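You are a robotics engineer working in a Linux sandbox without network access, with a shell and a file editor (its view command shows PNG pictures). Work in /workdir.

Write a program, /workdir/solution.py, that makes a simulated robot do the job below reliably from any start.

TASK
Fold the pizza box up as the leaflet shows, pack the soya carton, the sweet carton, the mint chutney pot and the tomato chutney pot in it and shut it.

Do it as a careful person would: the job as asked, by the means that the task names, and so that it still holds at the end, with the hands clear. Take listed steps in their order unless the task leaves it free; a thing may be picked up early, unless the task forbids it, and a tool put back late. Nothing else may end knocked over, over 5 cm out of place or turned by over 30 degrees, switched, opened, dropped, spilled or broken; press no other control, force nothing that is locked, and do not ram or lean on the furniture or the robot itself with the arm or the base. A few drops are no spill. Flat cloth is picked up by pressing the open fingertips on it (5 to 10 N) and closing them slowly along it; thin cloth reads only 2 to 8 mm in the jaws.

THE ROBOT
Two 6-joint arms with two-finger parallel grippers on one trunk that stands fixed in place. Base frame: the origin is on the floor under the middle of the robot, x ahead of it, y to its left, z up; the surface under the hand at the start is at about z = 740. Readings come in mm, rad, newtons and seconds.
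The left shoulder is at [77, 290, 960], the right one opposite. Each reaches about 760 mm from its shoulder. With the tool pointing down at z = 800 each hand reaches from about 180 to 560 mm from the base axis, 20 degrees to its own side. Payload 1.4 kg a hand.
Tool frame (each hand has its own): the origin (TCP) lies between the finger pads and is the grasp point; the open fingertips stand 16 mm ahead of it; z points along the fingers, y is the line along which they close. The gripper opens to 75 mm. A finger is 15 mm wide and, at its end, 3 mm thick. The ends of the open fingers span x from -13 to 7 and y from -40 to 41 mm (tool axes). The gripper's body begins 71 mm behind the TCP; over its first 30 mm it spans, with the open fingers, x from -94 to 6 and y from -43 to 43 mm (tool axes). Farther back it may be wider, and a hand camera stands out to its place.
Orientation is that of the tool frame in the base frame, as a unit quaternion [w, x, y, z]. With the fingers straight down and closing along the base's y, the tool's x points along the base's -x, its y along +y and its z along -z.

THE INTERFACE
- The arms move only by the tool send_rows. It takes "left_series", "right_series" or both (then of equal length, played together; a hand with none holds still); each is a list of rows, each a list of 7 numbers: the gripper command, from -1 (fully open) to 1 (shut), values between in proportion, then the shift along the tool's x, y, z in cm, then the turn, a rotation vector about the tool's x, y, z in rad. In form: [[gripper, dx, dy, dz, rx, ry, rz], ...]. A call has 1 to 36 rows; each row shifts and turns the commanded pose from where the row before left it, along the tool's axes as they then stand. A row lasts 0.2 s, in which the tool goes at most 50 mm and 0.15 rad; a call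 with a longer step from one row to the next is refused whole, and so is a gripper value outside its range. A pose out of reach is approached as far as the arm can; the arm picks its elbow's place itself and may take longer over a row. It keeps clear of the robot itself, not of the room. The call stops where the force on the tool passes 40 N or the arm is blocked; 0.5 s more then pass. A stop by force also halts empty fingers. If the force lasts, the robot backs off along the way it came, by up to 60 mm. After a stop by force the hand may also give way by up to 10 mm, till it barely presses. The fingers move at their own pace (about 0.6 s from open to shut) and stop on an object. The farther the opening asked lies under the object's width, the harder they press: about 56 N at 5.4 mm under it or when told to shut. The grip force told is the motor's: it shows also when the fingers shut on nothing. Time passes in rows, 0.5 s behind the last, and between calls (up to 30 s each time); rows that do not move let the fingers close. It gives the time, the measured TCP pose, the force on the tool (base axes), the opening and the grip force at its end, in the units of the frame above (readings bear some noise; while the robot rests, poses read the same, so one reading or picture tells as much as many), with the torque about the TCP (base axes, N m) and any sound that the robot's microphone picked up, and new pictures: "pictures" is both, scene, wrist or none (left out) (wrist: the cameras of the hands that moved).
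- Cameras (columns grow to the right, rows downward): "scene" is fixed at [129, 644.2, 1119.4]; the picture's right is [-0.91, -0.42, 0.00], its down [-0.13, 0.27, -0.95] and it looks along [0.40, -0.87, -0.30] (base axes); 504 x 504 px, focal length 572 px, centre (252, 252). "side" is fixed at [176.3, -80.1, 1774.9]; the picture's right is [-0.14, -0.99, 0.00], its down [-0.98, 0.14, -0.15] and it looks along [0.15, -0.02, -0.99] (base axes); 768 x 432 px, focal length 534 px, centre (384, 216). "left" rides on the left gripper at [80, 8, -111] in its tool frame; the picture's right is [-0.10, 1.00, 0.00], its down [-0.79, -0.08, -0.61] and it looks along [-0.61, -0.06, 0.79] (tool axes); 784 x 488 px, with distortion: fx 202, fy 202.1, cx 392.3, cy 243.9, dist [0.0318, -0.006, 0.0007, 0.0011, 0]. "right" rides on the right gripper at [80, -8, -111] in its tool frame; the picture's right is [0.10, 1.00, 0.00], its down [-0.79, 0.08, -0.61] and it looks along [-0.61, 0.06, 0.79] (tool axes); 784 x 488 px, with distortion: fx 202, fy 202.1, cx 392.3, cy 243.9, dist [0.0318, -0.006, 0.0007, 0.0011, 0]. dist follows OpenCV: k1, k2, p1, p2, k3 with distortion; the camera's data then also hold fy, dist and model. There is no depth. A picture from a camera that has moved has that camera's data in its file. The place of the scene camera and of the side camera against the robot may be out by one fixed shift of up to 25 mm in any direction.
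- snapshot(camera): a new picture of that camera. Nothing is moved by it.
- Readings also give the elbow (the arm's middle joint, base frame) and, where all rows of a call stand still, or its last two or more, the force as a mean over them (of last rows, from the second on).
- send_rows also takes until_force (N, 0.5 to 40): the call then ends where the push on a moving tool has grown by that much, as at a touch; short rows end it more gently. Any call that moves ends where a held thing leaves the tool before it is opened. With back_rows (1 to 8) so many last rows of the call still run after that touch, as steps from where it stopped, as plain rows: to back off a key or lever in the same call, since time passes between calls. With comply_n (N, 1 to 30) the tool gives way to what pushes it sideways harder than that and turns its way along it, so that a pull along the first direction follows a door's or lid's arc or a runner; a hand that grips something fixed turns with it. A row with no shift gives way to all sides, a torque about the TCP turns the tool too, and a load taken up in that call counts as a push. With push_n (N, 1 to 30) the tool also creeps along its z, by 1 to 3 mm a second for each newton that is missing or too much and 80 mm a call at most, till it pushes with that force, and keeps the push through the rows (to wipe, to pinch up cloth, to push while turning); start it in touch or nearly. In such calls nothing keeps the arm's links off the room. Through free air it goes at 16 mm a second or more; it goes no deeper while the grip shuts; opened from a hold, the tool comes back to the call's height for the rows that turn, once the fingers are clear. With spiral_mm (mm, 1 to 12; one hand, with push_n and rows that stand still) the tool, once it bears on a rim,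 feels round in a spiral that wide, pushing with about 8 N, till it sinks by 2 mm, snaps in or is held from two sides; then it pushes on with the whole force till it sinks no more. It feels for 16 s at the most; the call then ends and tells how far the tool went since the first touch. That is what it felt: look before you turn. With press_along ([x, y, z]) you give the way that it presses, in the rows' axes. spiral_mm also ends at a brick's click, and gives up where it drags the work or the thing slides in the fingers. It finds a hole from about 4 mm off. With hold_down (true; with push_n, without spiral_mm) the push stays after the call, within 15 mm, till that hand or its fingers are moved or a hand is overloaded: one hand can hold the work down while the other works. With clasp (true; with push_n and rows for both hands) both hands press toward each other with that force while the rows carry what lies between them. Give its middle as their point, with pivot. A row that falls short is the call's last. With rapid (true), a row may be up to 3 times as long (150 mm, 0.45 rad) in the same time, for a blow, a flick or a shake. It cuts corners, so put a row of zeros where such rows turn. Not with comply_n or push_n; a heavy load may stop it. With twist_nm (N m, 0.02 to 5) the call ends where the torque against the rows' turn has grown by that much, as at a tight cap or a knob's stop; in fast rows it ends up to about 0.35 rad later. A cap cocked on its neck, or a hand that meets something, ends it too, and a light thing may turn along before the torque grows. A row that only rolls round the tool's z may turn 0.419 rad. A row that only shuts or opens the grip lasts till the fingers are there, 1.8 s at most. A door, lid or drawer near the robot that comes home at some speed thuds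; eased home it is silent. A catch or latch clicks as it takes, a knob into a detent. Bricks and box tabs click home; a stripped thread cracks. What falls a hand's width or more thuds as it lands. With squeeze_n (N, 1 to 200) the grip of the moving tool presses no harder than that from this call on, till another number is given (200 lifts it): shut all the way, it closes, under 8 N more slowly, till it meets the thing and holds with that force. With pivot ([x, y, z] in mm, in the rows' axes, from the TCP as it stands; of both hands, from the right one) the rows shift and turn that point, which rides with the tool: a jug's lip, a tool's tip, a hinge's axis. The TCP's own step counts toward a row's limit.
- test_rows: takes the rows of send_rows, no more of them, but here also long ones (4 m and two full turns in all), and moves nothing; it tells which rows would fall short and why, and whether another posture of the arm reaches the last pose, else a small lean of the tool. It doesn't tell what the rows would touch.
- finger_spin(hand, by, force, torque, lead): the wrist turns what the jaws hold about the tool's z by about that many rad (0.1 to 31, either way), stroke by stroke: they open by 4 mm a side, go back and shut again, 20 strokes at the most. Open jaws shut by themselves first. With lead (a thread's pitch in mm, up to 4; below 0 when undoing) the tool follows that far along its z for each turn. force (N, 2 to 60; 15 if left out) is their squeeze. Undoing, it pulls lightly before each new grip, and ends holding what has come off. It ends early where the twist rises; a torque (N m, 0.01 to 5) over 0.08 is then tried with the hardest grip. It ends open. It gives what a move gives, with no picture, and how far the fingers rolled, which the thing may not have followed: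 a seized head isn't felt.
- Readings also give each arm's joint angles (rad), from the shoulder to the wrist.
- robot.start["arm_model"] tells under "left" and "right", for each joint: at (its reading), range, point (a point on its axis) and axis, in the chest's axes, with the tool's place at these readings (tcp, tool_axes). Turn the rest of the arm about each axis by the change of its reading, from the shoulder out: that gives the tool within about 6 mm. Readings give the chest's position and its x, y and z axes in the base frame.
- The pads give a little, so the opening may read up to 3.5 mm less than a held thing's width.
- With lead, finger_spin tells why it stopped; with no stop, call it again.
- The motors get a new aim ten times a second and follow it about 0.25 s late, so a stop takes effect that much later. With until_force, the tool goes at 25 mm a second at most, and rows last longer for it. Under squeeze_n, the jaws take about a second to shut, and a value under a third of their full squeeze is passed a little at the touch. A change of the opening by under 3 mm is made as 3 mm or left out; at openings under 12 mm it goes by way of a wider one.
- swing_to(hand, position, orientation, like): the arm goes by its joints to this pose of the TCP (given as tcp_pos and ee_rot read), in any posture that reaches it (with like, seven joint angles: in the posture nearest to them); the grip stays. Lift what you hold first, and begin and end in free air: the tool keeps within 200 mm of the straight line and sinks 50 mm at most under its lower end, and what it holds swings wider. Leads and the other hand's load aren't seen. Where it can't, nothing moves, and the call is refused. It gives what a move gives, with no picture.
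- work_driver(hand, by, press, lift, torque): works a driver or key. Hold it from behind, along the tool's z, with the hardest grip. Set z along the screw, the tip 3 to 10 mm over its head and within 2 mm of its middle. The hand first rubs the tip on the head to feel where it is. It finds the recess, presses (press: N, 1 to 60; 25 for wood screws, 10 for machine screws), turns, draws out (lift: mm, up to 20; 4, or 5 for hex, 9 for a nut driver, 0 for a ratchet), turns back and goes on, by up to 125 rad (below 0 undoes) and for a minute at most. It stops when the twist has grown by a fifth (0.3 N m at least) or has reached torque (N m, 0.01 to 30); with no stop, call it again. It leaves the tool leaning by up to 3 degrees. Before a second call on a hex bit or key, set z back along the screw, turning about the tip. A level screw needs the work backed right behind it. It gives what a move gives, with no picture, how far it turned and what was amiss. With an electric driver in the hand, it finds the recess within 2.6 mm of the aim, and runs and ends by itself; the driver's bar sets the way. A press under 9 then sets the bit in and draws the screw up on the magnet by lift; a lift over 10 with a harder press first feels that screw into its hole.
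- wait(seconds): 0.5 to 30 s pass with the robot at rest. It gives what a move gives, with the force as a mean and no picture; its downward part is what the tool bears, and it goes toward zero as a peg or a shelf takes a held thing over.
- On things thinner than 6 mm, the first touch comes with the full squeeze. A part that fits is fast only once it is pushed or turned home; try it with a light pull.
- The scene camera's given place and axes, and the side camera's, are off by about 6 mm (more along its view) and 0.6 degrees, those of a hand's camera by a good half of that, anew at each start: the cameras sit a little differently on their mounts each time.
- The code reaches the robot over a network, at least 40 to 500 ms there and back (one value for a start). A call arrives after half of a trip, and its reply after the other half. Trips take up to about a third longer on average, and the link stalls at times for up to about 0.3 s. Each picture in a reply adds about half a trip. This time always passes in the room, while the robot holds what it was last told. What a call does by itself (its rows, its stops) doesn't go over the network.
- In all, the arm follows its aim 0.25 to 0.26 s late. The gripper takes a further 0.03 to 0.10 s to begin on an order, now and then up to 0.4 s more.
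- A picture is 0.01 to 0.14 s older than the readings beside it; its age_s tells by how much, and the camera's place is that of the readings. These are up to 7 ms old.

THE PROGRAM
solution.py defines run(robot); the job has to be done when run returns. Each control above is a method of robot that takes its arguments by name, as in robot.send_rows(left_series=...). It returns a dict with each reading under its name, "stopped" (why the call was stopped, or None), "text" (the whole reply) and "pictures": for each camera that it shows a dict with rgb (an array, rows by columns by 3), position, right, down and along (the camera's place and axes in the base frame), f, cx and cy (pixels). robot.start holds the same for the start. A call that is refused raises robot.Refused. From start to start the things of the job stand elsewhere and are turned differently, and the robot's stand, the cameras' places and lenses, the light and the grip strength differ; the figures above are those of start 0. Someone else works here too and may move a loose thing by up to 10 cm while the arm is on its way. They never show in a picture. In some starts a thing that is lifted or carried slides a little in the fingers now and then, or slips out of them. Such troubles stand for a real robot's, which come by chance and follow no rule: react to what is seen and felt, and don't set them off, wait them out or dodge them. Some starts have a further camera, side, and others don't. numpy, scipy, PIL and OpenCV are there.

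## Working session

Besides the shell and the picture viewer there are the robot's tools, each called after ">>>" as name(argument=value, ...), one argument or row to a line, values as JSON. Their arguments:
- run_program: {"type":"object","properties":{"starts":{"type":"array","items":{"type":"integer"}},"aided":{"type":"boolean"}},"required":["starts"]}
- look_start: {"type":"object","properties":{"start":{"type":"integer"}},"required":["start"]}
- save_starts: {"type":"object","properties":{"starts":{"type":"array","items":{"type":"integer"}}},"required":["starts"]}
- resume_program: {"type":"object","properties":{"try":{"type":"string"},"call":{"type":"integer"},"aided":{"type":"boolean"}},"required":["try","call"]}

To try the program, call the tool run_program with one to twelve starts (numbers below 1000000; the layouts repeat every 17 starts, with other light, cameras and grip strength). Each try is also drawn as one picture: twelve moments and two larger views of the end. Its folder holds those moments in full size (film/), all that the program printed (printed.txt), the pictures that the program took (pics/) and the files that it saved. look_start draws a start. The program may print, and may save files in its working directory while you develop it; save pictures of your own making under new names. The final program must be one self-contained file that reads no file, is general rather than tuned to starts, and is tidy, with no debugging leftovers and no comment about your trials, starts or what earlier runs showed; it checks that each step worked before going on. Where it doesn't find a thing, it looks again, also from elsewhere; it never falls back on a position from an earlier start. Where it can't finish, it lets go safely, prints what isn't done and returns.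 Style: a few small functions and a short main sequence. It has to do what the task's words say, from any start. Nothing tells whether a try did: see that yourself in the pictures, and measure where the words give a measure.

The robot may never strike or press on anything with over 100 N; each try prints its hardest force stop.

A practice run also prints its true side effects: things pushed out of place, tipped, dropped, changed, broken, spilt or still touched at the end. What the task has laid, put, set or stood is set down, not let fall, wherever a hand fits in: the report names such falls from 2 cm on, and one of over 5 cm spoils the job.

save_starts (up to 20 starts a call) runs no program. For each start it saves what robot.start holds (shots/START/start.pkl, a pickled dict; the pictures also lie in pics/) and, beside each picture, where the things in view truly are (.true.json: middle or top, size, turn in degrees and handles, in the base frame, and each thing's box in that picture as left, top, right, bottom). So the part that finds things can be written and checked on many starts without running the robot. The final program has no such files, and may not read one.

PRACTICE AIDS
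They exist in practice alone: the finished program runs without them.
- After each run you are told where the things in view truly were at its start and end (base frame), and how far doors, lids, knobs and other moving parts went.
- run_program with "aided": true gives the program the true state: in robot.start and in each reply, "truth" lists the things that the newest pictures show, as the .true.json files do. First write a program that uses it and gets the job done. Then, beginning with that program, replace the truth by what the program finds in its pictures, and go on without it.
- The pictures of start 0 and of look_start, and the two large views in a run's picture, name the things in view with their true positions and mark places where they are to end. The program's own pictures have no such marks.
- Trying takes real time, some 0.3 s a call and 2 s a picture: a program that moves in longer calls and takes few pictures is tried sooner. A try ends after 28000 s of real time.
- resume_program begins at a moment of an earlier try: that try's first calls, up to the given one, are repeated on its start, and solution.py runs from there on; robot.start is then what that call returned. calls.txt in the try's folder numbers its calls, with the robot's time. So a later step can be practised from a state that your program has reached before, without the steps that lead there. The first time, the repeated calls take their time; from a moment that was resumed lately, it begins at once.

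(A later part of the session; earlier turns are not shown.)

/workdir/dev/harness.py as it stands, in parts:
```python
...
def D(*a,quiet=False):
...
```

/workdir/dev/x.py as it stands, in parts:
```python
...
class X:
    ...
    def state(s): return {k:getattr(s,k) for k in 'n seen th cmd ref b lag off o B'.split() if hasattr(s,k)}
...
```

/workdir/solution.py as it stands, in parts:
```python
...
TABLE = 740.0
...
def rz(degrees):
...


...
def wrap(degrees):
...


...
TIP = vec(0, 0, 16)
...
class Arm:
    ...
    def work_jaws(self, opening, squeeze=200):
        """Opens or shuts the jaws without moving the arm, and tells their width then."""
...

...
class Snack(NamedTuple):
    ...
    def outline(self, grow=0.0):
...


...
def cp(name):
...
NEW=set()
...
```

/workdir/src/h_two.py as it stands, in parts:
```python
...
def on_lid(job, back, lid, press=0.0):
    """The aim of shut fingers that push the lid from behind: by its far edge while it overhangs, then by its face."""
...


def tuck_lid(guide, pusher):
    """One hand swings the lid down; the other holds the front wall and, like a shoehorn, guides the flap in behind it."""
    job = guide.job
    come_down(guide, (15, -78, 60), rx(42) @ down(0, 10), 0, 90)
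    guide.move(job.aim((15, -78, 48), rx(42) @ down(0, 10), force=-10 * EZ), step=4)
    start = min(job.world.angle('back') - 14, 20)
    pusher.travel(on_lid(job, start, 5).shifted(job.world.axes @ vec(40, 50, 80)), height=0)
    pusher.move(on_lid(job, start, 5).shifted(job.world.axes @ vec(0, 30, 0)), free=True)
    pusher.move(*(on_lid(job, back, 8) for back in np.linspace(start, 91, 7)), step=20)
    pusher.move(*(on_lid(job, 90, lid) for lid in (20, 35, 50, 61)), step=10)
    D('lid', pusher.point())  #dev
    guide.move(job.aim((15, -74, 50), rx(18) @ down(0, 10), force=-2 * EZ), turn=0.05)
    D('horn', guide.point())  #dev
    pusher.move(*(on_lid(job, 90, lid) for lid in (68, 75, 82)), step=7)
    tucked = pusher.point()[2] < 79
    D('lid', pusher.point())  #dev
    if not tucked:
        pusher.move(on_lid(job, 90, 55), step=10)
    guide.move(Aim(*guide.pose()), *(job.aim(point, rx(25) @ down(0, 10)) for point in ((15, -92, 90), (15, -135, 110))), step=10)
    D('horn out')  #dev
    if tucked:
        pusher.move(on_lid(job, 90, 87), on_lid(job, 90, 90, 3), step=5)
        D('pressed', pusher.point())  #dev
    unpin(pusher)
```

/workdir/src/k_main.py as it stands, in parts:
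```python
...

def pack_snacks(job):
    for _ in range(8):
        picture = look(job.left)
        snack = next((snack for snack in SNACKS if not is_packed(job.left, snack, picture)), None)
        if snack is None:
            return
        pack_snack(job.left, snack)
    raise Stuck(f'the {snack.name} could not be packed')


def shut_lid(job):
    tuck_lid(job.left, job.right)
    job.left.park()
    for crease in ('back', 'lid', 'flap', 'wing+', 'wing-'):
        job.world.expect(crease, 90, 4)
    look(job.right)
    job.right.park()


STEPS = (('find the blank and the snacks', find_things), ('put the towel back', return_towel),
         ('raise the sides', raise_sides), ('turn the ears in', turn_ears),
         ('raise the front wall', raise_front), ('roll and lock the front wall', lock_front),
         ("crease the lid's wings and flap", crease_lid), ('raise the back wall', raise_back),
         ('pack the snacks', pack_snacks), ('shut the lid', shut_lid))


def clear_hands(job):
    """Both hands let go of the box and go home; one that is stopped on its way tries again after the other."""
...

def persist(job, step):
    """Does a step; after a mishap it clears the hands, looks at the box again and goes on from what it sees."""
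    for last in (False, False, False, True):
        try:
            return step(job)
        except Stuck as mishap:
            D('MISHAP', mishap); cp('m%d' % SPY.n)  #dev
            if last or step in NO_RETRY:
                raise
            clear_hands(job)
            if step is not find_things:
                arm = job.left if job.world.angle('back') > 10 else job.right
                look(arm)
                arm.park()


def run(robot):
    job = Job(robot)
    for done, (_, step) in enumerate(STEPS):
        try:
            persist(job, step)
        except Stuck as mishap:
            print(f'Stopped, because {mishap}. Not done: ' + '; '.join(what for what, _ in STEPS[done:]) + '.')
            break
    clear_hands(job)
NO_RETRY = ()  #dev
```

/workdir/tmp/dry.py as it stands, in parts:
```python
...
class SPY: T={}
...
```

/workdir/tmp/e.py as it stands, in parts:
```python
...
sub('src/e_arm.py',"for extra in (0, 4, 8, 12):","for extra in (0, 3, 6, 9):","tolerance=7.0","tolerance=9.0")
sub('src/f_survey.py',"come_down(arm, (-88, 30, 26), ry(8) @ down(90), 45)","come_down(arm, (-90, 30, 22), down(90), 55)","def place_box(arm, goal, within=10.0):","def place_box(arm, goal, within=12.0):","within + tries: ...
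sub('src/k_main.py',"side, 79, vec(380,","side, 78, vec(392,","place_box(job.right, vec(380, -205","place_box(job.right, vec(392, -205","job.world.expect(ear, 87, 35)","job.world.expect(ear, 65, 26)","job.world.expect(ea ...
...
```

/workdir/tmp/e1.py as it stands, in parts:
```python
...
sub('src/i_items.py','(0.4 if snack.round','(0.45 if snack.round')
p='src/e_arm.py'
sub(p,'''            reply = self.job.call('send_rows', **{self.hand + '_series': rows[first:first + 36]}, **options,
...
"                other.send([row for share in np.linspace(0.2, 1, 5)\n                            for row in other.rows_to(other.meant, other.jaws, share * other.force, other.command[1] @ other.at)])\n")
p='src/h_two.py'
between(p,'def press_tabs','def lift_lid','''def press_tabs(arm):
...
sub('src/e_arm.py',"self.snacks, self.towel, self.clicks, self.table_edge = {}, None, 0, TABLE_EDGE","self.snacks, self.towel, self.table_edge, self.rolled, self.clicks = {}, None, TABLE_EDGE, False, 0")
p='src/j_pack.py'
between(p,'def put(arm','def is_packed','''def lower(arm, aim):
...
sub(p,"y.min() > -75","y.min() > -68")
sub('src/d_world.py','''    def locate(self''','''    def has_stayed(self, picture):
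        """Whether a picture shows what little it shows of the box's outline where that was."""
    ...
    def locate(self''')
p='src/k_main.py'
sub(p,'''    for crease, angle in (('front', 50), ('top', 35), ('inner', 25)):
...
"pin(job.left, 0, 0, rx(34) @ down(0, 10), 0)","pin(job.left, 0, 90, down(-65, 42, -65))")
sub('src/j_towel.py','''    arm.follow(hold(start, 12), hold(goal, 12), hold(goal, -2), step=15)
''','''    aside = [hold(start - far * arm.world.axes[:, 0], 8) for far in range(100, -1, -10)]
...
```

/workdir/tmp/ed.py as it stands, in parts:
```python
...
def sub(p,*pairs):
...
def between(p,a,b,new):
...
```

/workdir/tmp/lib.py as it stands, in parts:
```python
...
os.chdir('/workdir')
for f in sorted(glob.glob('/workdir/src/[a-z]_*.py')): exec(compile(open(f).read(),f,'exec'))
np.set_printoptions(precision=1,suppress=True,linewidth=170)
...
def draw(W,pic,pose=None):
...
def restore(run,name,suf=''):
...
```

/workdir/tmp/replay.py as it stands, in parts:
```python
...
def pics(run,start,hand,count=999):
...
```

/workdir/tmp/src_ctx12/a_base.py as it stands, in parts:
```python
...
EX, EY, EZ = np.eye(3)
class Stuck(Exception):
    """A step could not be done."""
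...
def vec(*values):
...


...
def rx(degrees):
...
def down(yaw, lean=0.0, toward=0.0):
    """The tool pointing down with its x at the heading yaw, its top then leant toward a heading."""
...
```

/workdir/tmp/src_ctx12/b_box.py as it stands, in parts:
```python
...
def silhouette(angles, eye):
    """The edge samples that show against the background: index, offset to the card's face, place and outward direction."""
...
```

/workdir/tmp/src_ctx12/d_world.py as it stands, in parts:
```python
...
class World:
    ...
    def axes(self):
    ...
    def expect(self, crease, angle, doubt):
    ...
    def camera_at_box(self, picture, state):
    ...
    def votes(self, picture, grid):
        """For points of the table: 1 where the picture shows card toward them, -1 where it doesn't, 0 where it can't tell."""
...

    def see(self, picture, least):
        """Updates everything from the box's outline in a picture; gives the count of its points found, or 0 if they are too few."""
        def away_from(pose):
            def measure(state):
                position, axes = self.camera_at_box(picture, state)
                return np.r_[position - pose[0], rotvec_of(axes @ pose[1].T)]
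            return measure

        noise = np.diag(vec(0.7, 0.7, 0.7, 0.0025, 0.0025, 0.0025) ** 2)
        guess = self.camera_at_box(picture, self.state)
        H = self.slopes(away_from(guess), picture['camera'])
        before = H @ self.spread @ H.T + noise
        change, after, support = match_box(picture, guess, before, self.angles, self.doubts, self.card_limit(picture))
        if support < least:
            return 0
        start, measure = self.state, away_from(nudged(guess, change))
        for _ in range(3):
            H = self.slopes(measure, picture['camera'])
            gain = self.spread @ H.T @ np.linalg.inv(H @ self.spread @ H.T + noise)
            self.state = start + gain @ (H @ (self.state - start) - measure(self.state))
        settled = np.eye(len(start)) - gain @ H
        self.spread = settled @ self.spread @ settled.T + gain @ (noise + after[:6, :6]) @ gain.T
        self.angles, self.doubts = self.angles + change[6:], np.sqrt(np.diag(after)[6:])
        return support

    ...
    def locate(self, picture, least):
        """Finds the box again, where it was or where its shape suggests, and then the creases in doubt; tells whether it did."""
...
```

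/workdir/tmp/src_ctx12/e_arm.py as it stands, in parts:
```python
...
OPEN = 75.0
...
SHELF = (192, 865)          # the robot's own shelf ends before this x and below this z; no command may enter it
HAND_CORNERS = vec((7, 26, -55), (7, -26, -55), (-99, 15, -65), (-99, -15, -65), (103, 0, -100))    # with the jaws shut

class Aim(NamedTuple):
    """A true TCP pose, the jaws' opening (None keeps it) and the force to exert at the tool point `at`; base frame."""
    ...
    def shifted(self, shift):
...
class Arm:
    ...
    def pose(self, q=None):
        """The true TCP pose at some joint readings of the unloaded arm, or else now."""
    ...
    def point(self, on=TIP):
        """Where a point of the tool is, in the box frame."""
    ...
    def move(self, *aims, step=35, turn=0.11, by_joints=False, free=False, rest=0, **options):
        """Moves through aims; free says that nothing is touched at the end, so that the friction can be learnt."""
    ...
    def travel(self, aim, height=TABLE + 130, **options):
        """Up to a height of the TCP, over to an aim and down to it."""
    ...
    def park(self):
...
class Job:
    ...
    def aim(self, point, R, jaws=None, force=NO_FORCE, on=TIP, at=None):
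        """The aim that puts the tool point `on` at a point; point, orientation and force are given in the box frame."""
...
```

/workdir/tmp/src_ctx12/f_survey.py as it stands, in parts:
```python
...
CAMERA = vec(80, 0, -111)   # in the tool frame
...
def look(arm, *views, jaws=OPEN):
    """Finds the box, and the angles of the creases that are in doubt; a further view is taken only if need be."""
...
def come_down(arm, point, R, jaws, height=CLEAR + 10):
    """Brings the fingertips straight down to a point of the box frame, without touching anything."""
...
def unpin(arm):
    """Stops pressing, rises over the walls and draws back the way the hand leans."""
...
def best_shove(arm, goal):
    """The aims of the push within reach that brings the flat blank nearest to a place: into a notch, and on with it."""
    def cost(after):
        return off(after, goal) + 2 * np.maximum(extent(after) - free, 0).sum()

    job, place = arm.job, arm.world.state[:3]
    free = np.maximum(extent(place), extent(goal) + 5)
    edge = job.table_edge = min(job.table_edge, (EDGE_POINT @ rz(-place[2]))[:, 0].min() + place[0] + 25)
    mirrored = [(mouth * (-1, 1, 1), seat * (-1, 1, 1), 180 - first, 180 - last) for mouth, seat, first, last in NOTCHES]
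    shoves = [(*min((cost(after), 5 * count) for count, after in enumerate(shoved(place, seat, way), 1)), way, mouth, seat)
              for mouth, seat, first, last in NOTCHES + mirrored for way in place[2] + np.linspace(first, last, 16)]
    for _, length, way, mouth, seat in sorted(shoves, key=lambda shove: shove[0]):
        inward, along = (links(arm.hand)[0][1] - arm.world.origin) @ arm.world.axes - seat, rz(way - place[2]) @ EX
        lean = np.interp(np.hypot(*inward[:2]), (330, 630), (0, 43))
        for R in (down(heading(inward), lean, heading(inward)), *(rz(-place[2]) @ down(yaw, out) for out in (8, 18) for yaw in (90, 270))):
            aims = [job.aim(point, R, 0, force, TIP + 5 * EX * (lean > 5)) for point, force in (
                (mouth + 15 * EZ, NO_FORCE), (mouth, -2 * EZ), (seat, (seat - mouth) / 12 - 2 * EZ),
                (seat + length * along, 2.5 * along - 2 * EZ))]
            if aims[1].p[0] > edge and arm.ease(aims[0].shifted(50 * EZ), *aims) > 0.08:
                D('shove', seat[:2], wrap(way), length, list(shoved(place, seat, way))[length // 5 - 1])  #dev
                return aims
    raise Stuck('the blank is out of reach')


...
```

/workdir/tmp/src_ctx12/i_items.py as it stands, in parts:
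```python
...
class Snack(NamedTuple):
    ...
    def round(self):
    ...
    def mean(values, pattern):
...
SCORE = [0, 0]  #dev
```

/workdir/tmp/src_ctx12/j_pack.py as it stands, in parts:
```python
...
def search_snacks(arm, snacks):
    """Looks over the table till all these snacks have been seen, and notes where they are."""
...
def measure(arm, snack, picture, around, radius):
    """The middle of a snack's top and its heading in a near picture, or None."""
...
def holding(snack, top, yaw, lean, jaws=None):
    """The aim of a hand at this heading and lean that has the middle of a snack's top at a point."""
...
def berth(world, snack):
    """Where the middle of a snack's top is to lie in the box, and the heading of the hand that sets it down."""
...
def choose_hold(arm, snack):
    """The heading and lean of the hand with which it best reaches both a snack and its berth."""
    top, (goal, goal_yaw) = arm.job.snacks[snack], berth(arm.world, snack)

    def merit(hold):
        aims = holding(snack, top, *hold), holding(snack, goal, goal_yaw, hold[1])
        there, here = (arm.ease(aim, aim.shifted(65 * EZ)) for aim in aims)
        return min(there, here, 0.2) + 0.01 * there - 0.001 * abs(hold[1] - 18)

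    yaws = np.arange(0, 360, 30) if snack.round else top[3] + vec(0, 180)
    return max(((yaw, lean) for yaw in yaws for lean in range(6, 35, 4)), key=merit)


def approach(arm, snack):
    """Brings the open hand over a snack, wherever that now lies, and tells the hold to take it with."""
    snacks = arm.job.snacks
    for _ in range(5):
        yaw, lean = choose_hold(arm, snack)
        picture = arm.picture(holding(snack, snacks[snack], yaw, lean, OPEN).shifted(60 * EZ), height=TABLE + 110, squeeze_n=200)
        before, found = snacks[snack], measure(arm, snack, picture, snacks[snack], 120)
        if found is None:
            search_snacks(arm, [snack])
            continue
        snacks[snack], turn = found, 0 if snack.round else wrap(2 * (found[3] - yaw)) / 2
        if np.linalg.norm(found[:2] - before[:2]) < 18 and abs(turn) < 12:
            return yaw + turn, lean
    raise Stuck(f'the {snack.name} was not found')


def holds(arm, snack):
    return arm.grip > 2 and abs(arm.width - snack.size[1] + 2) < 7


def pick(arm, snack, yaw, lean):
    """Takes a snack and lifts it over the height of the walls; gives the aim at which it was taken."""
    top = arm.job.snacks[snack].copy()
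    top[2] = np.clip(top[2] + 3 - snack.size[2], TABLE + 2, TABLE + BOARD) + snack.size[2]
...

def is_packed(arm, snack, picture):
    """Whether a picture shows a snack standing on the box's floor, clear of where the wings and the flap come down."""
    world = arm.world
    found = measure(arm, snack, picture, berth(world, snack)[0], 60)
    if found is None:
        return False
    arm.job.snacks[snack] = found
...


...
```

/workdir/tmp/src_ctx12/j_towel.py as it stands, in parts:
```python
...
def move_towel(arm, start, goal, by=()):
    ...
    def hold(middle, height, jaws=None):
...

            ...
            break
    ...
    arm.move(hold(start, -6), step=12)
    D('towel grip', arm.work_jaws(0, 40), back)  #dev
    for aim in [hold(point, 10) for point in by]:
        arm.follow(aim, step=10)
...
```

```bash
cd /workdir; cat tmp/replay.py; python3 - <<'E'
import sys; sys.path.insert(0,'tmp')
from ed import *
between('src/h_two.py','def tuck_lid',None,'''def tuck_lid(guide, pusher):
    """One hand swings the lid down; the other holds the front wall and, like a shoehorn, guides the flap in behind it."""
    job = guide.job
    come_down(guide, (15, -78, 60), rx(42) @ down(0, 10), 0, 90)
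    guide.move(job.aim((15, -78, 48), rx(42) @ down(0, 10), force=-10 * EZ), step=4)
    pusher.travel(on_lid(job, 8, 5).shifted(job.world.axes @ vec(40, 50, 80)), height=0)
    pusher.move(on_lid(job, 8, 5).shifted(job.world.axes @ vec(0, 30, 0)), free=True)
    pusher.move(*(on_lid(job, back, 8) for back in np.linspace(8, 91, 7)), step=20)
    for lids in ((20, 35), (48,), (61,)):
        pusher.move(*(on_lid(job, 90, lid) for lid in lids), step=10)
        if guide.point()[2] < 38:
            pusher.move(on_lid(job, 80, 8), step=20)
            raise Stuck('a wing does not slip into the box')
    D('lid', pusher.point())  #dev
    guide.move(job.aim((15, -74, 50), rx(18) @ down(0, 10), force=-2 * EZ), turn=0.05)
    D('horn', guide.point())  #dev
    pusher.move(*(on_lid(job, 90, lid) for lid in (68, 75, 82)), step=7)
    tucked = pusher.point()[2] < 82
    D('lid', pusher.point())  #dev
    if not tucked:
        pusher.move(on_lid(job, 90, 55), step=10)
    guide.move(Aim(*guide.pose()), *(job.aim(point, rx(25) @ down(0, 10)) for point in ((15, -92, 90), (15, -135, 110))), step=10)
    D('horn out')  #dev
    if tucked:
        pusher.move(on_lid(job, 90, 87), on_lid(job, 90, 90, 3), step=5)
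        D('pressed', pusher.point())  #dev
    unpin(pusher)


''')
between('src/k_main.py','def shut_lid','STEPS =','''def shut_lid(job):
    world = job.world
    if world.angle('lid') < SHUT:
        world.expect('back', 45, 15)
        world.expect('lid', 30, 16)
        tuck_lid(job.left, job.right)
        job.left.park()
    for crease, angle, doubt in (('back', 90, 3), ('lid', 70, 28), ('flap', 88, 3)):
        world.expect(crease, angle, doubt)
    look(job.right)
    if world.angle('back') + world.angle('lid') < 90 + SHUT:
        raise Stuck('the lid does not stay shut')


''')
sub('src/k_main.py',"""    if world.angle('lid') < SHUT:
        world.expect('back', 45, 15)
        world.expect('lid', 30, 16)
        tuck_lid(job.left, job.right)
        job.left.park()
""","""    world.expect('back', 45, 15)
    world.expect('lid', 30, 16)
    tuck_lid(job.left, job.right)
    job.left.park()
""","90 + SHUT","175")
E
cat > tmp/t6.py <<'E'
exec(open('/workdir/tmp/replay.py').read())
I=[]
for run,st,idx in ((84,1,-1),(83,3,-1),(84,4,-1),(94,1,-3),(94,1,-2),(94,1,-1),(93,1,-3),(93,1,-1)):
    W=restore(run,'b' if run>90 else 's8',f'start{st}').world; p=list(pics(run,st,'right'))[idx]
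    for c,a,d in (('back', 90, 3), ('lid', 70, 28), ('flap', 88, 3)): W.expect(c,a,d)
    ok=W.locate(p,58); print(run,st,ok,SCORE,W.state[:3],[round(W.angle(c),1) for c in('back','lid','flap')]); I.append(cv2.resize(draw(W,p)[:,100:684],None,fx=.6,fy=.6,interpolation=cv2.INTER_AREA))
cv2.imwrite('tmp/a.png',np.vstack([np.hstack(I[:4]),np.hstack(I[4:])]))
E
python3 tmp/t6.py
```

```text
exec(open('/workdir/tmp/lib.py').read())
def pics(run,start,hand,count=999):
    d=f'runs/{run:03d}_start{start}'; L=[e for e in pickle.load(open(d+'/log.pkl','rb')) if hand+'_tcp_pos' in e['r']]; o=[]; fs=sorted(glob.glob(d+f'/pics/*_{hand}.png'),key=lambda f:int(os.path.basename(f).split('_')[0]))
    st=pickle.load(open(f'shots/{start%17}/start.pkl','rb')); m=labelled(st['pictures'][hand],hand,st)['mount'][0]; C=np.array([p+R@m for p,R in(reading(e['r'],hand) for e in L)]); k=1
    for f in [f for f in fs if '/000_' not in f][:count]:
        p=load(f[:-4]); dd=np.linalg.norm(C[k:]-p['position'],axis=1); k+=np.flatnonzero(dd<dd.min()+.15)[0]; e=L[k]
        o.append(dict(labelled(p,hand,e['r'],e['cmd'][hand][3]),n=e['n'],fn=e['fn'],box=e['box'],miss=dd.min()))
    return o
def surveyed(P,turns=np.arange(110,251,6.)):
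    W=World(); W.learn_fingertips(P); W.search(P[0],turns); print([W.see(p,80) for p in P],W.state[:3]); return W
84 1 True [83, 68] [ 360.3 -144.3  184.9] [np.float64(92.0), np.float64(15.5), np.float64(91.0)]
83 3 True [124, 126] [361.1 -82.2 181.6] [np.float64(91.5), np.float64(80.9), np.float64(88.6)]
84 4 True [151, 148] [ 355.8 -100.5  181.2] [np.float64(90.9), np.float64(81.3), np.float64(88.6)]
94 1 True [99, 104] [ 358.5 -100.8  185.4] [np.float64(90.0), np.float64(137.1), np.float64(88.0)]
94 1 True [145, 143] [363.4 -99.9 185.5] [np.float64(90.6), np.float64(88.8), np.float64(88.0)]
94 1 True [194, 196] [364.2 -99.1 185.3] [np.float64(91.3), np.float64(90.0), np.float64(88.0)]
93 1 True [0, 69] [ 354.  -141.7  180.2] [np.float64(92.6), np.float64(55.7), np.float64(85.3)]
93 1 True [0, 64] [ 358.5 -180.4  180.4] [np.float64(91.6), np.float64(124.3), np.float64(88.0)]
```

View /workdir/tmp/a.png

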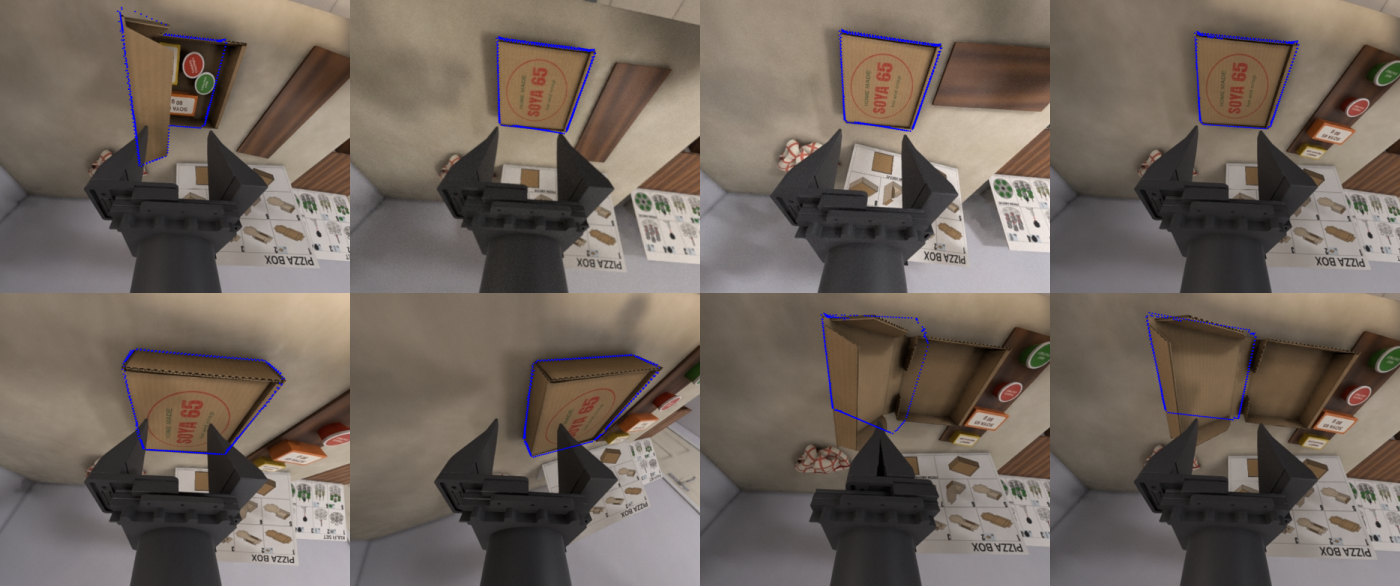

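```bash
cd /workdir; python3 - <<'E'
import sys; sys.path.insert(0,'tmp')
from ed import *
sub('src/d_world.py','''    def see(self, picture, least):''','''    def stray_card(self, picture):
        """The share of the box's outline beyond which a picture still shows card."""
        _, _, points, outward = silhouette(self.angles, self.camera_at_box(picture, self.state)[0])
        beyond = points[:, None] + vec(5, 10, 15)[:, None] * outward[:, None]
        return np.mean(self.votes(picture, self.origin + beyond @ self.axes.T).min(1) > 0)

    def see(self, picture, least):''')
between('src/k_main.py','def shut_lid','STEPS =','''def is_shut(arm):
    """Whether the box's outline, seen aslant, is that of a shut box."""
    picture, shut = arm.picture(arm.job.aim((165, -30, 290), down(0, 22), OPEN, on=CAMERA)), deepcopy(arm.world)
    for crease in ('back', 'lid', 'flap', 'back ear+', 'back ear-'):
        shut.expect(crease, 90, 5)
    found = shut.locate(picture, 100)
    D('shut?', SCORE, '%.2f' % shut.stray_card(picture), shut.angle('back'), shut.angle('lid'))  #dev
    return found and shut.stray_card(picture) < 0.1 and shut.angle('back') + shut.angle('lid') > 174


def shut_lid(job):
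    job.world.expect('back', 45, 15)
    job.world.expect('lid', 30, 16)
    tuck_lid(job.left, job.right)
    job.left.park()
    job.right.park()
    if not is_shut(job.right):
        raise Stuck('the lid does not stay shut')


''')
E
cat > tmp/t6.py <<'E'
exec(open('/workdir/tmp/replay.py').read())
for run,st,idx in ((84,1,-1),(83,3,-1),(84,4,-1),(94,1,-3),(94,1,-2),(94,1,-1),(93,1,-3),(93,1,-1)):
    W=restore(run,'b' if run>90 else 's8',f'start{st}').world; p=list(pics(run,st,'right'))[idx]; V=deepcopy(W)
    for c in ('back','lid','flap','back ear+','back ear-'): W.expect(c,90,5)
    ok=W.locate(p,100); print(run,st,ok,SCORE,W.state[:3],vec(*[W.angle(c) for c in('back','lid','flap')]),'%.2f'%W.stray_card(p),end=' | ')
    V.expect('back',45,15); V.expect('lid',30,16); ok=V.locate(p,58); print(ok,SCORE,V.state[:3],vec(*[V.angle(c) for c in('back','lid','flap')]))
E
python3 tmp/t6.py
```

```text
84 1 True [213, 0] [ 355.6 -101.2  184.6] [88.7 88.6 90. ] 0.22 | True [173, 173] [ 355.7 -101.2  184.6] [63.4 37.5 95.1]
83 3 True [334, 361] [361.  -77.9 181.6] [86.8 85.9 88.6] 0.00 | True [183, 140] [361.7 -77.7 181.7] [85.7 27.5 87.3]
84 4 True [384, 385] [355.3 -98.  181.3] [88.7 83.7 91.8] 0.00 | True [205, 70] [355.9 -98.2 181.3] [87.5 24.6 87.7]
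94 1 True [344, 339] [358.9 -98.  185.4] [87.  85.2 88.3] 0.00 | True [189, 191] [359.6 -97.3 185.4] [85.5 38.6 73.8]
94 1 True [289, 289] [363.1 -99.9 185.4] [90.7 88.9 90. ] 0.00 | True [185, 184] [364.  -95.6 185.2] [85.2 25.9 72.5]
94 1 True [318, 321] [ 362.7 -100.1  185.4] [91.4 88.5 84.4] 0.00 | True [147, 142] [363.4 -98.7 185.5] [90.  52.4 72.4]
93 1 True [0, 102] [ 353.3 -142.4  180.3] [92.8 85.  90. ] 0.36 | True [0, 88] [363.   43.4 180. ] [26.3 27.1 91.8]
93 1 True [111, 112] [ 353.7 -123.2  175. ] [85.7 90.9 90. ] 0.42 | True [70, 88] [361.1  44.3 180.1] [23.2  5.  88.3]
```

```bash
cd /workdir; python3 - <<'E'
import sys; sys.path.insert(0,'tmp')
from ed import *
sub('src/k_main.py',"shut.angle('lid') > 174","shut.angle('lid') > 170")
sub('src/e_arm.py',"HAND_CORNERS = vec((7, 26, -55), (7, -26, -55), (-99, 15, -65), (-99, -15, -65), (103, 0, -100))    # with the jaws shut",
"""HAND_CORNERS = vec((103, 0, -100), *[(x, s * y, z) for x, y, z in ((7, 26, -55), (-99, 15, -65), (-60, 15, -35), (-30, 8, -10))
                                     for s in (1, -1)])      # with the jaws shut""")
sub('src/j_pack.py',"for lean in range(6, 35, 4)","for lean in range(-6, 35, 4)")
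E
S=start13 ./sm 84 7 | cut -c1-2500; grep -c . runs/084_start*/printed.txt; cat tmp/dry.py
```

```text
084_start13
409 ==7 t909|410 L|410 measure soya None 0.09 T(381,186,780,79 t0)|411 measure soya [378 185 778 77] 0.49 T(381,186,780,79 t0)|416 grasp 51 7|418 measure soya [408 -135 833 93] 0.39 T(417,-126,836,94 t1) back=25|418 over slid [0 -8 -2] 51|436 down [1 -0 1]|439 L|439 measure soya [411 -127 771 94] 0.89 T(419,-120,775,95 t0)|439 measure sweet None 0.00 T(459,171,772,79 t0)|440 measure sweet [453 162 767 78] 0.63 T(459,171,772,79 t0)|446 grasp 41 12|448 measure sweet [340 -151 829 3] 0.51 T(343,-147,832,4 t1)|448 over slid [3 0 -0] 41|458 down [1 0 -1]|461 L|461 measure soya [410 -127 771 94] 0.88 T(419,-120,775,95 t0)|461 measure sweet [330 -153 763 4] 0.86 T(340,-147,767,5 t0)|461 measure mint None -0.00 T(231,216,778,79 t0)|462 measure mint [225 211 773 1] 0.78 T(231,216,778,79 t0)| ## 464 left hand out of reach, approached as far as the arm can : row 3 (row 3: the arm would meet the robot'|465 MISHAP the left hand fell short|470 L|472 L|472 measure soya [411 -127 770 94] 0.88 T(419,-120,775,95 t0)|472 measure sweet [331 -152 763 4] 0.87 T(340,-147,767,5 t0)|472 measure mint None -0.00 T(231,216,778,79 t0)|473 measure mint [226 211 774 2] 0.95 T(231,216,778,79 t0)| ## 475 left hand out of reach, approached as far as the arm can : row 3 (row 3: the arm would meet the robot'|476 MISHAP the left hand fell short|481 L|483 L|483 measure soya [411 -127 770 94] 0.88 T(419,-120,775,95 t0)|483 measure sweet [331 -153 763 4] 0.85 T(340,-147,767,5 t0)|483 measure mint None -0.00 T(231,216,778,79 t0)|484 measure mint [225 210 773 -0] 0.94 T(231,216,778,79 t0)| ## 486 left hand out of reach, approached as far as the arm can : row 3 (row 3: the arm would meet the robot'|487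 MISHAP the left hand fell short|492 L|494 L|494 measure soya [412 -127 770 94] 0.88 T(419,-120,775,95 t0)|494 measure sweet [331 -152 764 4] 0.87 T(340,-147,767,5 t0)|494 measure mint None -0.00 T(231,216,778,79 t0)|495 measure mint [225 210 773 1] 0.96 T(231,216,778,79 t0)| ## 497 left hand out of reach, approached as far as the arm can : row 3 (row 3: the arm would meet the robot'|498 MISHAP the left hand fell short|EXC Stopped('the left hand fell short') ['experiment:1820', 'persist:1704', 'pack_snacks:1668', 'pack_snack:14|498 end t=1127|
runs/084_start0/printed.txt:73
runs/084_start1/printed.txt:124
runs/084_start11/printed.txt:151
runs/084_start12/printed.txt:122
runs/084_start13/printed.txt:109
runs/084_start14/printed.txt:94
runs/084_start4/printed.txt:170
runs/084_start6/printed.txt:57
runs/084_start8/printed.txt:115
exec(open('/workdir/tmp/lay.py').read().split("if __name__")[0])
import inspect,traceback
class Dry:
    Refused=KeyError
    def __init__(s,n):
        s.start=pickle.load(open(f'shots/{n}/start.pkl','rb')); s.r={k:v for k,v in s.start.items()}; s.n=0; s.t=0
    def put(s,h,p,R): s.r[h+'_tcp_pos']=list(p); s.r[h+'_ee_rot']=list(np.roll(Rotation.from_matrix(R).as_quat(),1))
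    def swing_to(s,hand,position,orientation,like): s.r[hand+'_tcp_pos']=position; s.r[hand+'_ee_rot']=orientation; return dict(s.r)
    def snapshot(s,camera): return s.r
    def wait(s,seconds): return dict(s.r)
    def send_rows(s,**k):
        s.n+=1; fr={}; f=sys._getframe()
        while f: fr[f.f_code.co_name]=f; f=f.f_back
        json.dumps(k); s.r['heard']='click' if 'press_tabs' in fr else None
        for h in SIDE:
            if h+'_series' in k:
                a=getattr(J,h); s.t+=.7+.2*len(k[h+'_series']); s.put(h,*forward(h,a.meant+FLEX*a.torques(a.meant,a.force,forward(h,a.meant)[1]@a.at))[:2]); w=(1-k[h+'_series'][-1][0])*37.5
                thing=8.6 if 'lock_front' in fr and h=='left' else fr['pack_snack'].f_locals['snack'].size[1]-1 if 'pack_snack' in fr else 66 if 'lift_edge' in fr else 3
                s.r[h+'_force']=list(-a.force); s.r[h+'_gripper_width']=max(w,thing); s.r[h+'_grip_force']=10*(w<thing)
        return dict(s.r)
def survey(arm,turns):
    if not arm.world.state[0]: b=T['pizza box']; arm.world.state[:3]=*b['centre'][:2],b['yaw']%360
    return arm.world.state[:3].copy()
World.search=World.read_creases=lambda *a:None
def see(s,*a):
    s.angles=np.where(s.doubts>=20,np.where(abs(s.angles-58)<1,89,s.angles),s.angles); s.doubts[:]=1; return True
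World.see=see
def spot(snack,pic,cam,around,r):
    t=T[snack.name]; return vec(*t['centre'][:2],t['foot_top_z'][1],t['yaw']%180) if r>100 else None if r>50 and np.abs(J.snacks[snack][:2]-around[:2]).max()>9 else vec(*around[:3],J.world.state[2]+snack.place[2])
towel_middle=lambda p,c,a:beside_blank(J.world) if J.towel is None or np.abs(a-J.towel).max()>1 else a
class SPY: T={}
fit_top=lambda s,p,c,f:f
def D(tag,*a,**k):
    if tag=='shove': J.nxt=a[-1]
    if tag=='shoved': J.world.state[:3]=J.nxt
if os.path.exists('tmp/dry_more.py'): exec(open('tmp/dry_more.py').read())
for n in map(int,sys.argv[1:]):
    T=truth(n); R=Dry(n); J=Job(R)
    try:
        for what,step in STEPS: step(J); print(R.n,round(R.t),end=' | ')
    except Exception as e: print('EXC',repr(e),[f'{f.name}:{f.lineno}' for f in traceback.extract_tb(e.__traceback__)][1:])
    print(n)
```

```bash
cd /workdir; grep -h 'left the tool' runs/08*/printed.txt | wc -l; python3 - <<'E'
import sys; sys.path.insert(0,'tmp')
from ed import *
between('src/j_pack.py','def approach','def holds','''def approach(arm, snack):
    """Brings the open hand over a snack, wherever that now lies, and tells the hold to take it with.

    Where glare hides it from near by, the place at which it was just seen from afar has to do.
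    """
    snacks, just_seen = arm.job.snacks, False
    for _ in range(5):
        yaw, lean = choose_hold(arm, snack)
        picture = arm.picture(holding(snack, snacks[snack], yaw, lean, OPEN).shifted(60 * EZ), height=TABLE + 110, squeeze_n=200)
        before, found = snacks[snack], measure(arm, snack, picture, snacks[snack], 120)
        if found is None and just_seen:
            return yaw, lean
        just_seen = found is None
        if just_seen:
            search_snacks(arm, [snack])
            continue
        snacks[snack], turn = found, 0 if snack.round else wrap(2 * (found[3] - yaw)) / 2
        if np.linalg.norm(found[:2] - before[:2]) < 18 and abs(turn) < 12:
            return yaw + turn, lean
    raise Stuck(f'the {snack.name} was not found')


''')
between('src/j_pack.py','def is_packed','def pack_snack','''def fits(world, snack, top):
    """Whether a snack with its top here stands on the box's floor, clear of where the wings and the flap come down."""
    x, y, z = ((snack.outline(4) @ rz(-top[3]) + top[:3] - world.origin) @ world.axes).T
    return np.abs(x).max() < 78 and y.min() > -68 and y.max() < 88 and z[0] < snack.size[2] + 18


def is_packed(arm, snack, picture):
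    """Whether a snack is seen to stand well in the box; one that was set down there but doesn't show is looked at from near by."""
    snacks, found = arm.job.snacks, measure(arm, snack, picture, berth(arm.world, snack)[0], 60)
    if found is not None:
        snacks[snack] = found
    elif fits(arm.world, snack, snacks[snack]):
        approach(arm, snack)
    return fits(arm.world, snack, snacks[snack])


''')
sub('src/f_survey.py',"""            if aims[1].p[0] > edge and arm.ease""","""            on_towel = job.towel is not None and np.linalg.norm(aims[1].p + aims[1].R @ TIP - job.towel) < 105
            if aims[1].p[0] > edge and not on_towel and arm.ease""")
between('src/k_main.py','def persist','def run(','''def persist(job, step):
    """Does a step; after a mishap it clears the hands, looks at the box again and goes on from what it sees."""
    for attempt in range(1, ATTEMPTS + 1):
        try:
            if attempt > 1 and step is not find_things:
                arm = job.left if job.world.angle('back') > 10 else job.right
                look(arm)
                arm.park()
            return step(job)
        except Stuck as mishap:
            D('MISHAP', mishap); cp('m%d' % SPY.n)  #dev
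            if attempt == ATTEMPTS:
                raise
            clear_hands(job)


''')
sub('src/k_main.py',"NO_RETRY = ()  #dev\n","","('shut the lid', shut_lid))\n","('shut the lid', shut_lid))\nATTEMPTS = 5\n")
sub('src/j_towel.py',"    D('towel grip', arm.work_jaws(0, 40), back)  #dev","    arm.work_jaws(0, 40)\n    D('towel grip', arm.width, back)  #dev")
E
cat > build <<'E'
#!/usr/bin/env python3
import glob,os,re,sys
os.chdir('/workdir')
parts=[''.join(l for l in open(f) if not l.rstrip().endswith('#dev')).strip('\n') for f in sorted(glob.glob('src/[a-z]_*.py'))]
s=re.sub(r'\n{4,}','\n\n\n','\n\n\n'.join(parts))+'\n'; out=sys.argv[1] if sys.argv[1:] else 'solution.py'
compile(s,out,'exec'); open(out,'w').write(s); print(out,s.count('\n'),'lines; longest',max(map(len,s.split('\n'))))
for n in re.findall(r'^\s*(?:def|class) (\w+)|^([A-Z_]+) =',s,re.M):
    n=n[0] or n[1]
    if len(re.findall(r'\b'+n+r'\b',s))<2 and n not in('run','__init__'): print('unused',n)
print(set(re.findall(r'\b(?:D\(|SCORE|NEW\b|SPY|trace\b|check_hands|cp\(|true_item)',s)))
E
chmod +x build; ./build tmp/clean.py; python3 -m pyflakes tmp/clean.py 2>&1 | head; echo 'World.stray_card=lambda *a:0' >> tmp/dry_more.py; cat tmp/dry_more.py; python3 tmp/dry.py 13 15 0 4
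```

```text
17
tmp/clean.py 1748 lines; longest 146
set()
python3.13: No module named pyflakes
exec(open('dev/coll.py').read())
NEAR={}
def check_hands(arm,q):
    o=arm.job.left if arm.hand=='right' else arm.job.right; a,b=arm.pose(q),o.pose(o.meant); f=sys._getframe(); fr={}
    while f: fr[f.f_code.co_name]=f; f=f.f_back
    key=(fr['bend'].f_locals['crease'] if 'bend' in fr else '')+' '+[n for n in fr if n not in('check_hands','plan','<listcomp>','move','follow','settle','bear_down')][0]
    d,m=NEAR.get(key,(99,9)); m=min(m,inverse(arm.hand,*arm.command)[1])
    if np.linalg.norm(a[0]-b[0])<330: d=min(d,cKDTree(cloud(o.hand,*b,1-o.jaws/37.5)).query(cloud(arm.hand,*a,1-arm.jaws/37.5),distance_upper_bound=60)[0].min())
    NEAR[key]=d,m
import atexit; atexit.register(lambda:print(' | '.join('%s %.0f %.2f'%(k,*v) for k,v in NEAR.items() if v[0]<25 or v[1]<0.06)))
_ch=check_hands; BODY=np.array([(x,y,z) for x in np.linspace(-94,6,14) for y in np.linspace(-44,44,12) for z in (-71,-86,-101)]+[(88,0,-118)]); WALL={}
def check_hands(arm,q):
    _ch(arm,q); W=arm.world; p,R=arm.pose(q); P=(p+BODY@R.T-W.origin)@W.axes; P[-1,2]-=15
    if P[:,2].min()<75:
        f=sys._getframe(); fr={}
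        while f: fr[f.f_code.co_name]=f; f=f.f_back
        key=(fr['bend'].f_locals['crease'] if 'bend' in fr else '')+' '+arm.hand[0]+[n for n in fr if n not in('check_hands','plan','<listcomp>','move','follow','settle','bear_down','come_down','travel')][0]
        E=edge_places(W.angles,np.arange(len(EDGE_POINT)),np.zeros(len(EDGE_POINT))); WALL[key]=min(WALL.get(key,99),cKDTree(E).query(P)[0].min(),P[:,2].min())
atexit.register(lambda:print('WALL',' | '.join('%s %.0f'%kv for kv in WALL.items() if kv[1]<18)))

_sg=shelf_gap; CL={}
def shelf_gap(*a):
    g=_sg(*a); f=sys._getframe(1); fr={}
    if f.f_code.co_name=='rows_to' and g<-1:
        while f: fr[f.f_code.co_name]=f; f=f.f_back
        key=(fr['bend'].f_locals['crease'] if 'bend' in fr else '')+' '+[n for n in fr if n not in('rows_to','plan','<listcomp>','move','follow','settle','bear_down','come_down','travel')][0]; CL[key]=min(CL.get(key,0),round(g))
    return g
atexit.register(lambda:print('CLAMP',CL))
World.stray_card=lambda *a:0
6 15 | 8 19 | 62 125 | 127 280 | 158 338 | 195 402 | 276 558 | 297 604 | 350 701 | 368 740 | 13
24 60 | 39 97 | 93 218 | 158 374 | 189 432 | 226 496 | 307 652 | 328 698 | 381 794 | 399 833 | 15
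18 44 | 33 80 | 87 186 | 152 342 | 183 401 | 227 478 | 308 634 | 329 680 | 382 776 | 400 815 | 0
12 29 | 14 33 | 68 154 | 133 311 | 164 370 | 208 448 | 289 604 | 310 649 | 363 742 | 381 781 | 4
CLAMP {'side- pin': -9, 'side+ lift_edge': -17, ' pull_box': -5, ' pick': -3}
WALL side+ lpin 15 | side+ lunpin 16 |  lpress_tabs 5 | wing- lpin 10 | wing- lunpin 11 | wing+ lpin 14 | wing+ lunpin 15 | flap lpin 14 | flap lunpin 15 |  lpin 9 |  lunpin 11
 travel 99 0.01 | side- lift_edge 23 0.42 | side+ lift_edge 24 0.41 |  sweep_ear 22 0.17 |  lift_front 15 0.25 | wing- lift_edge 15 0.54 | wing+ lift_edge 13 0.58
```

```bash
cd /workdir; ./mk all
```

```text
(no output)
```

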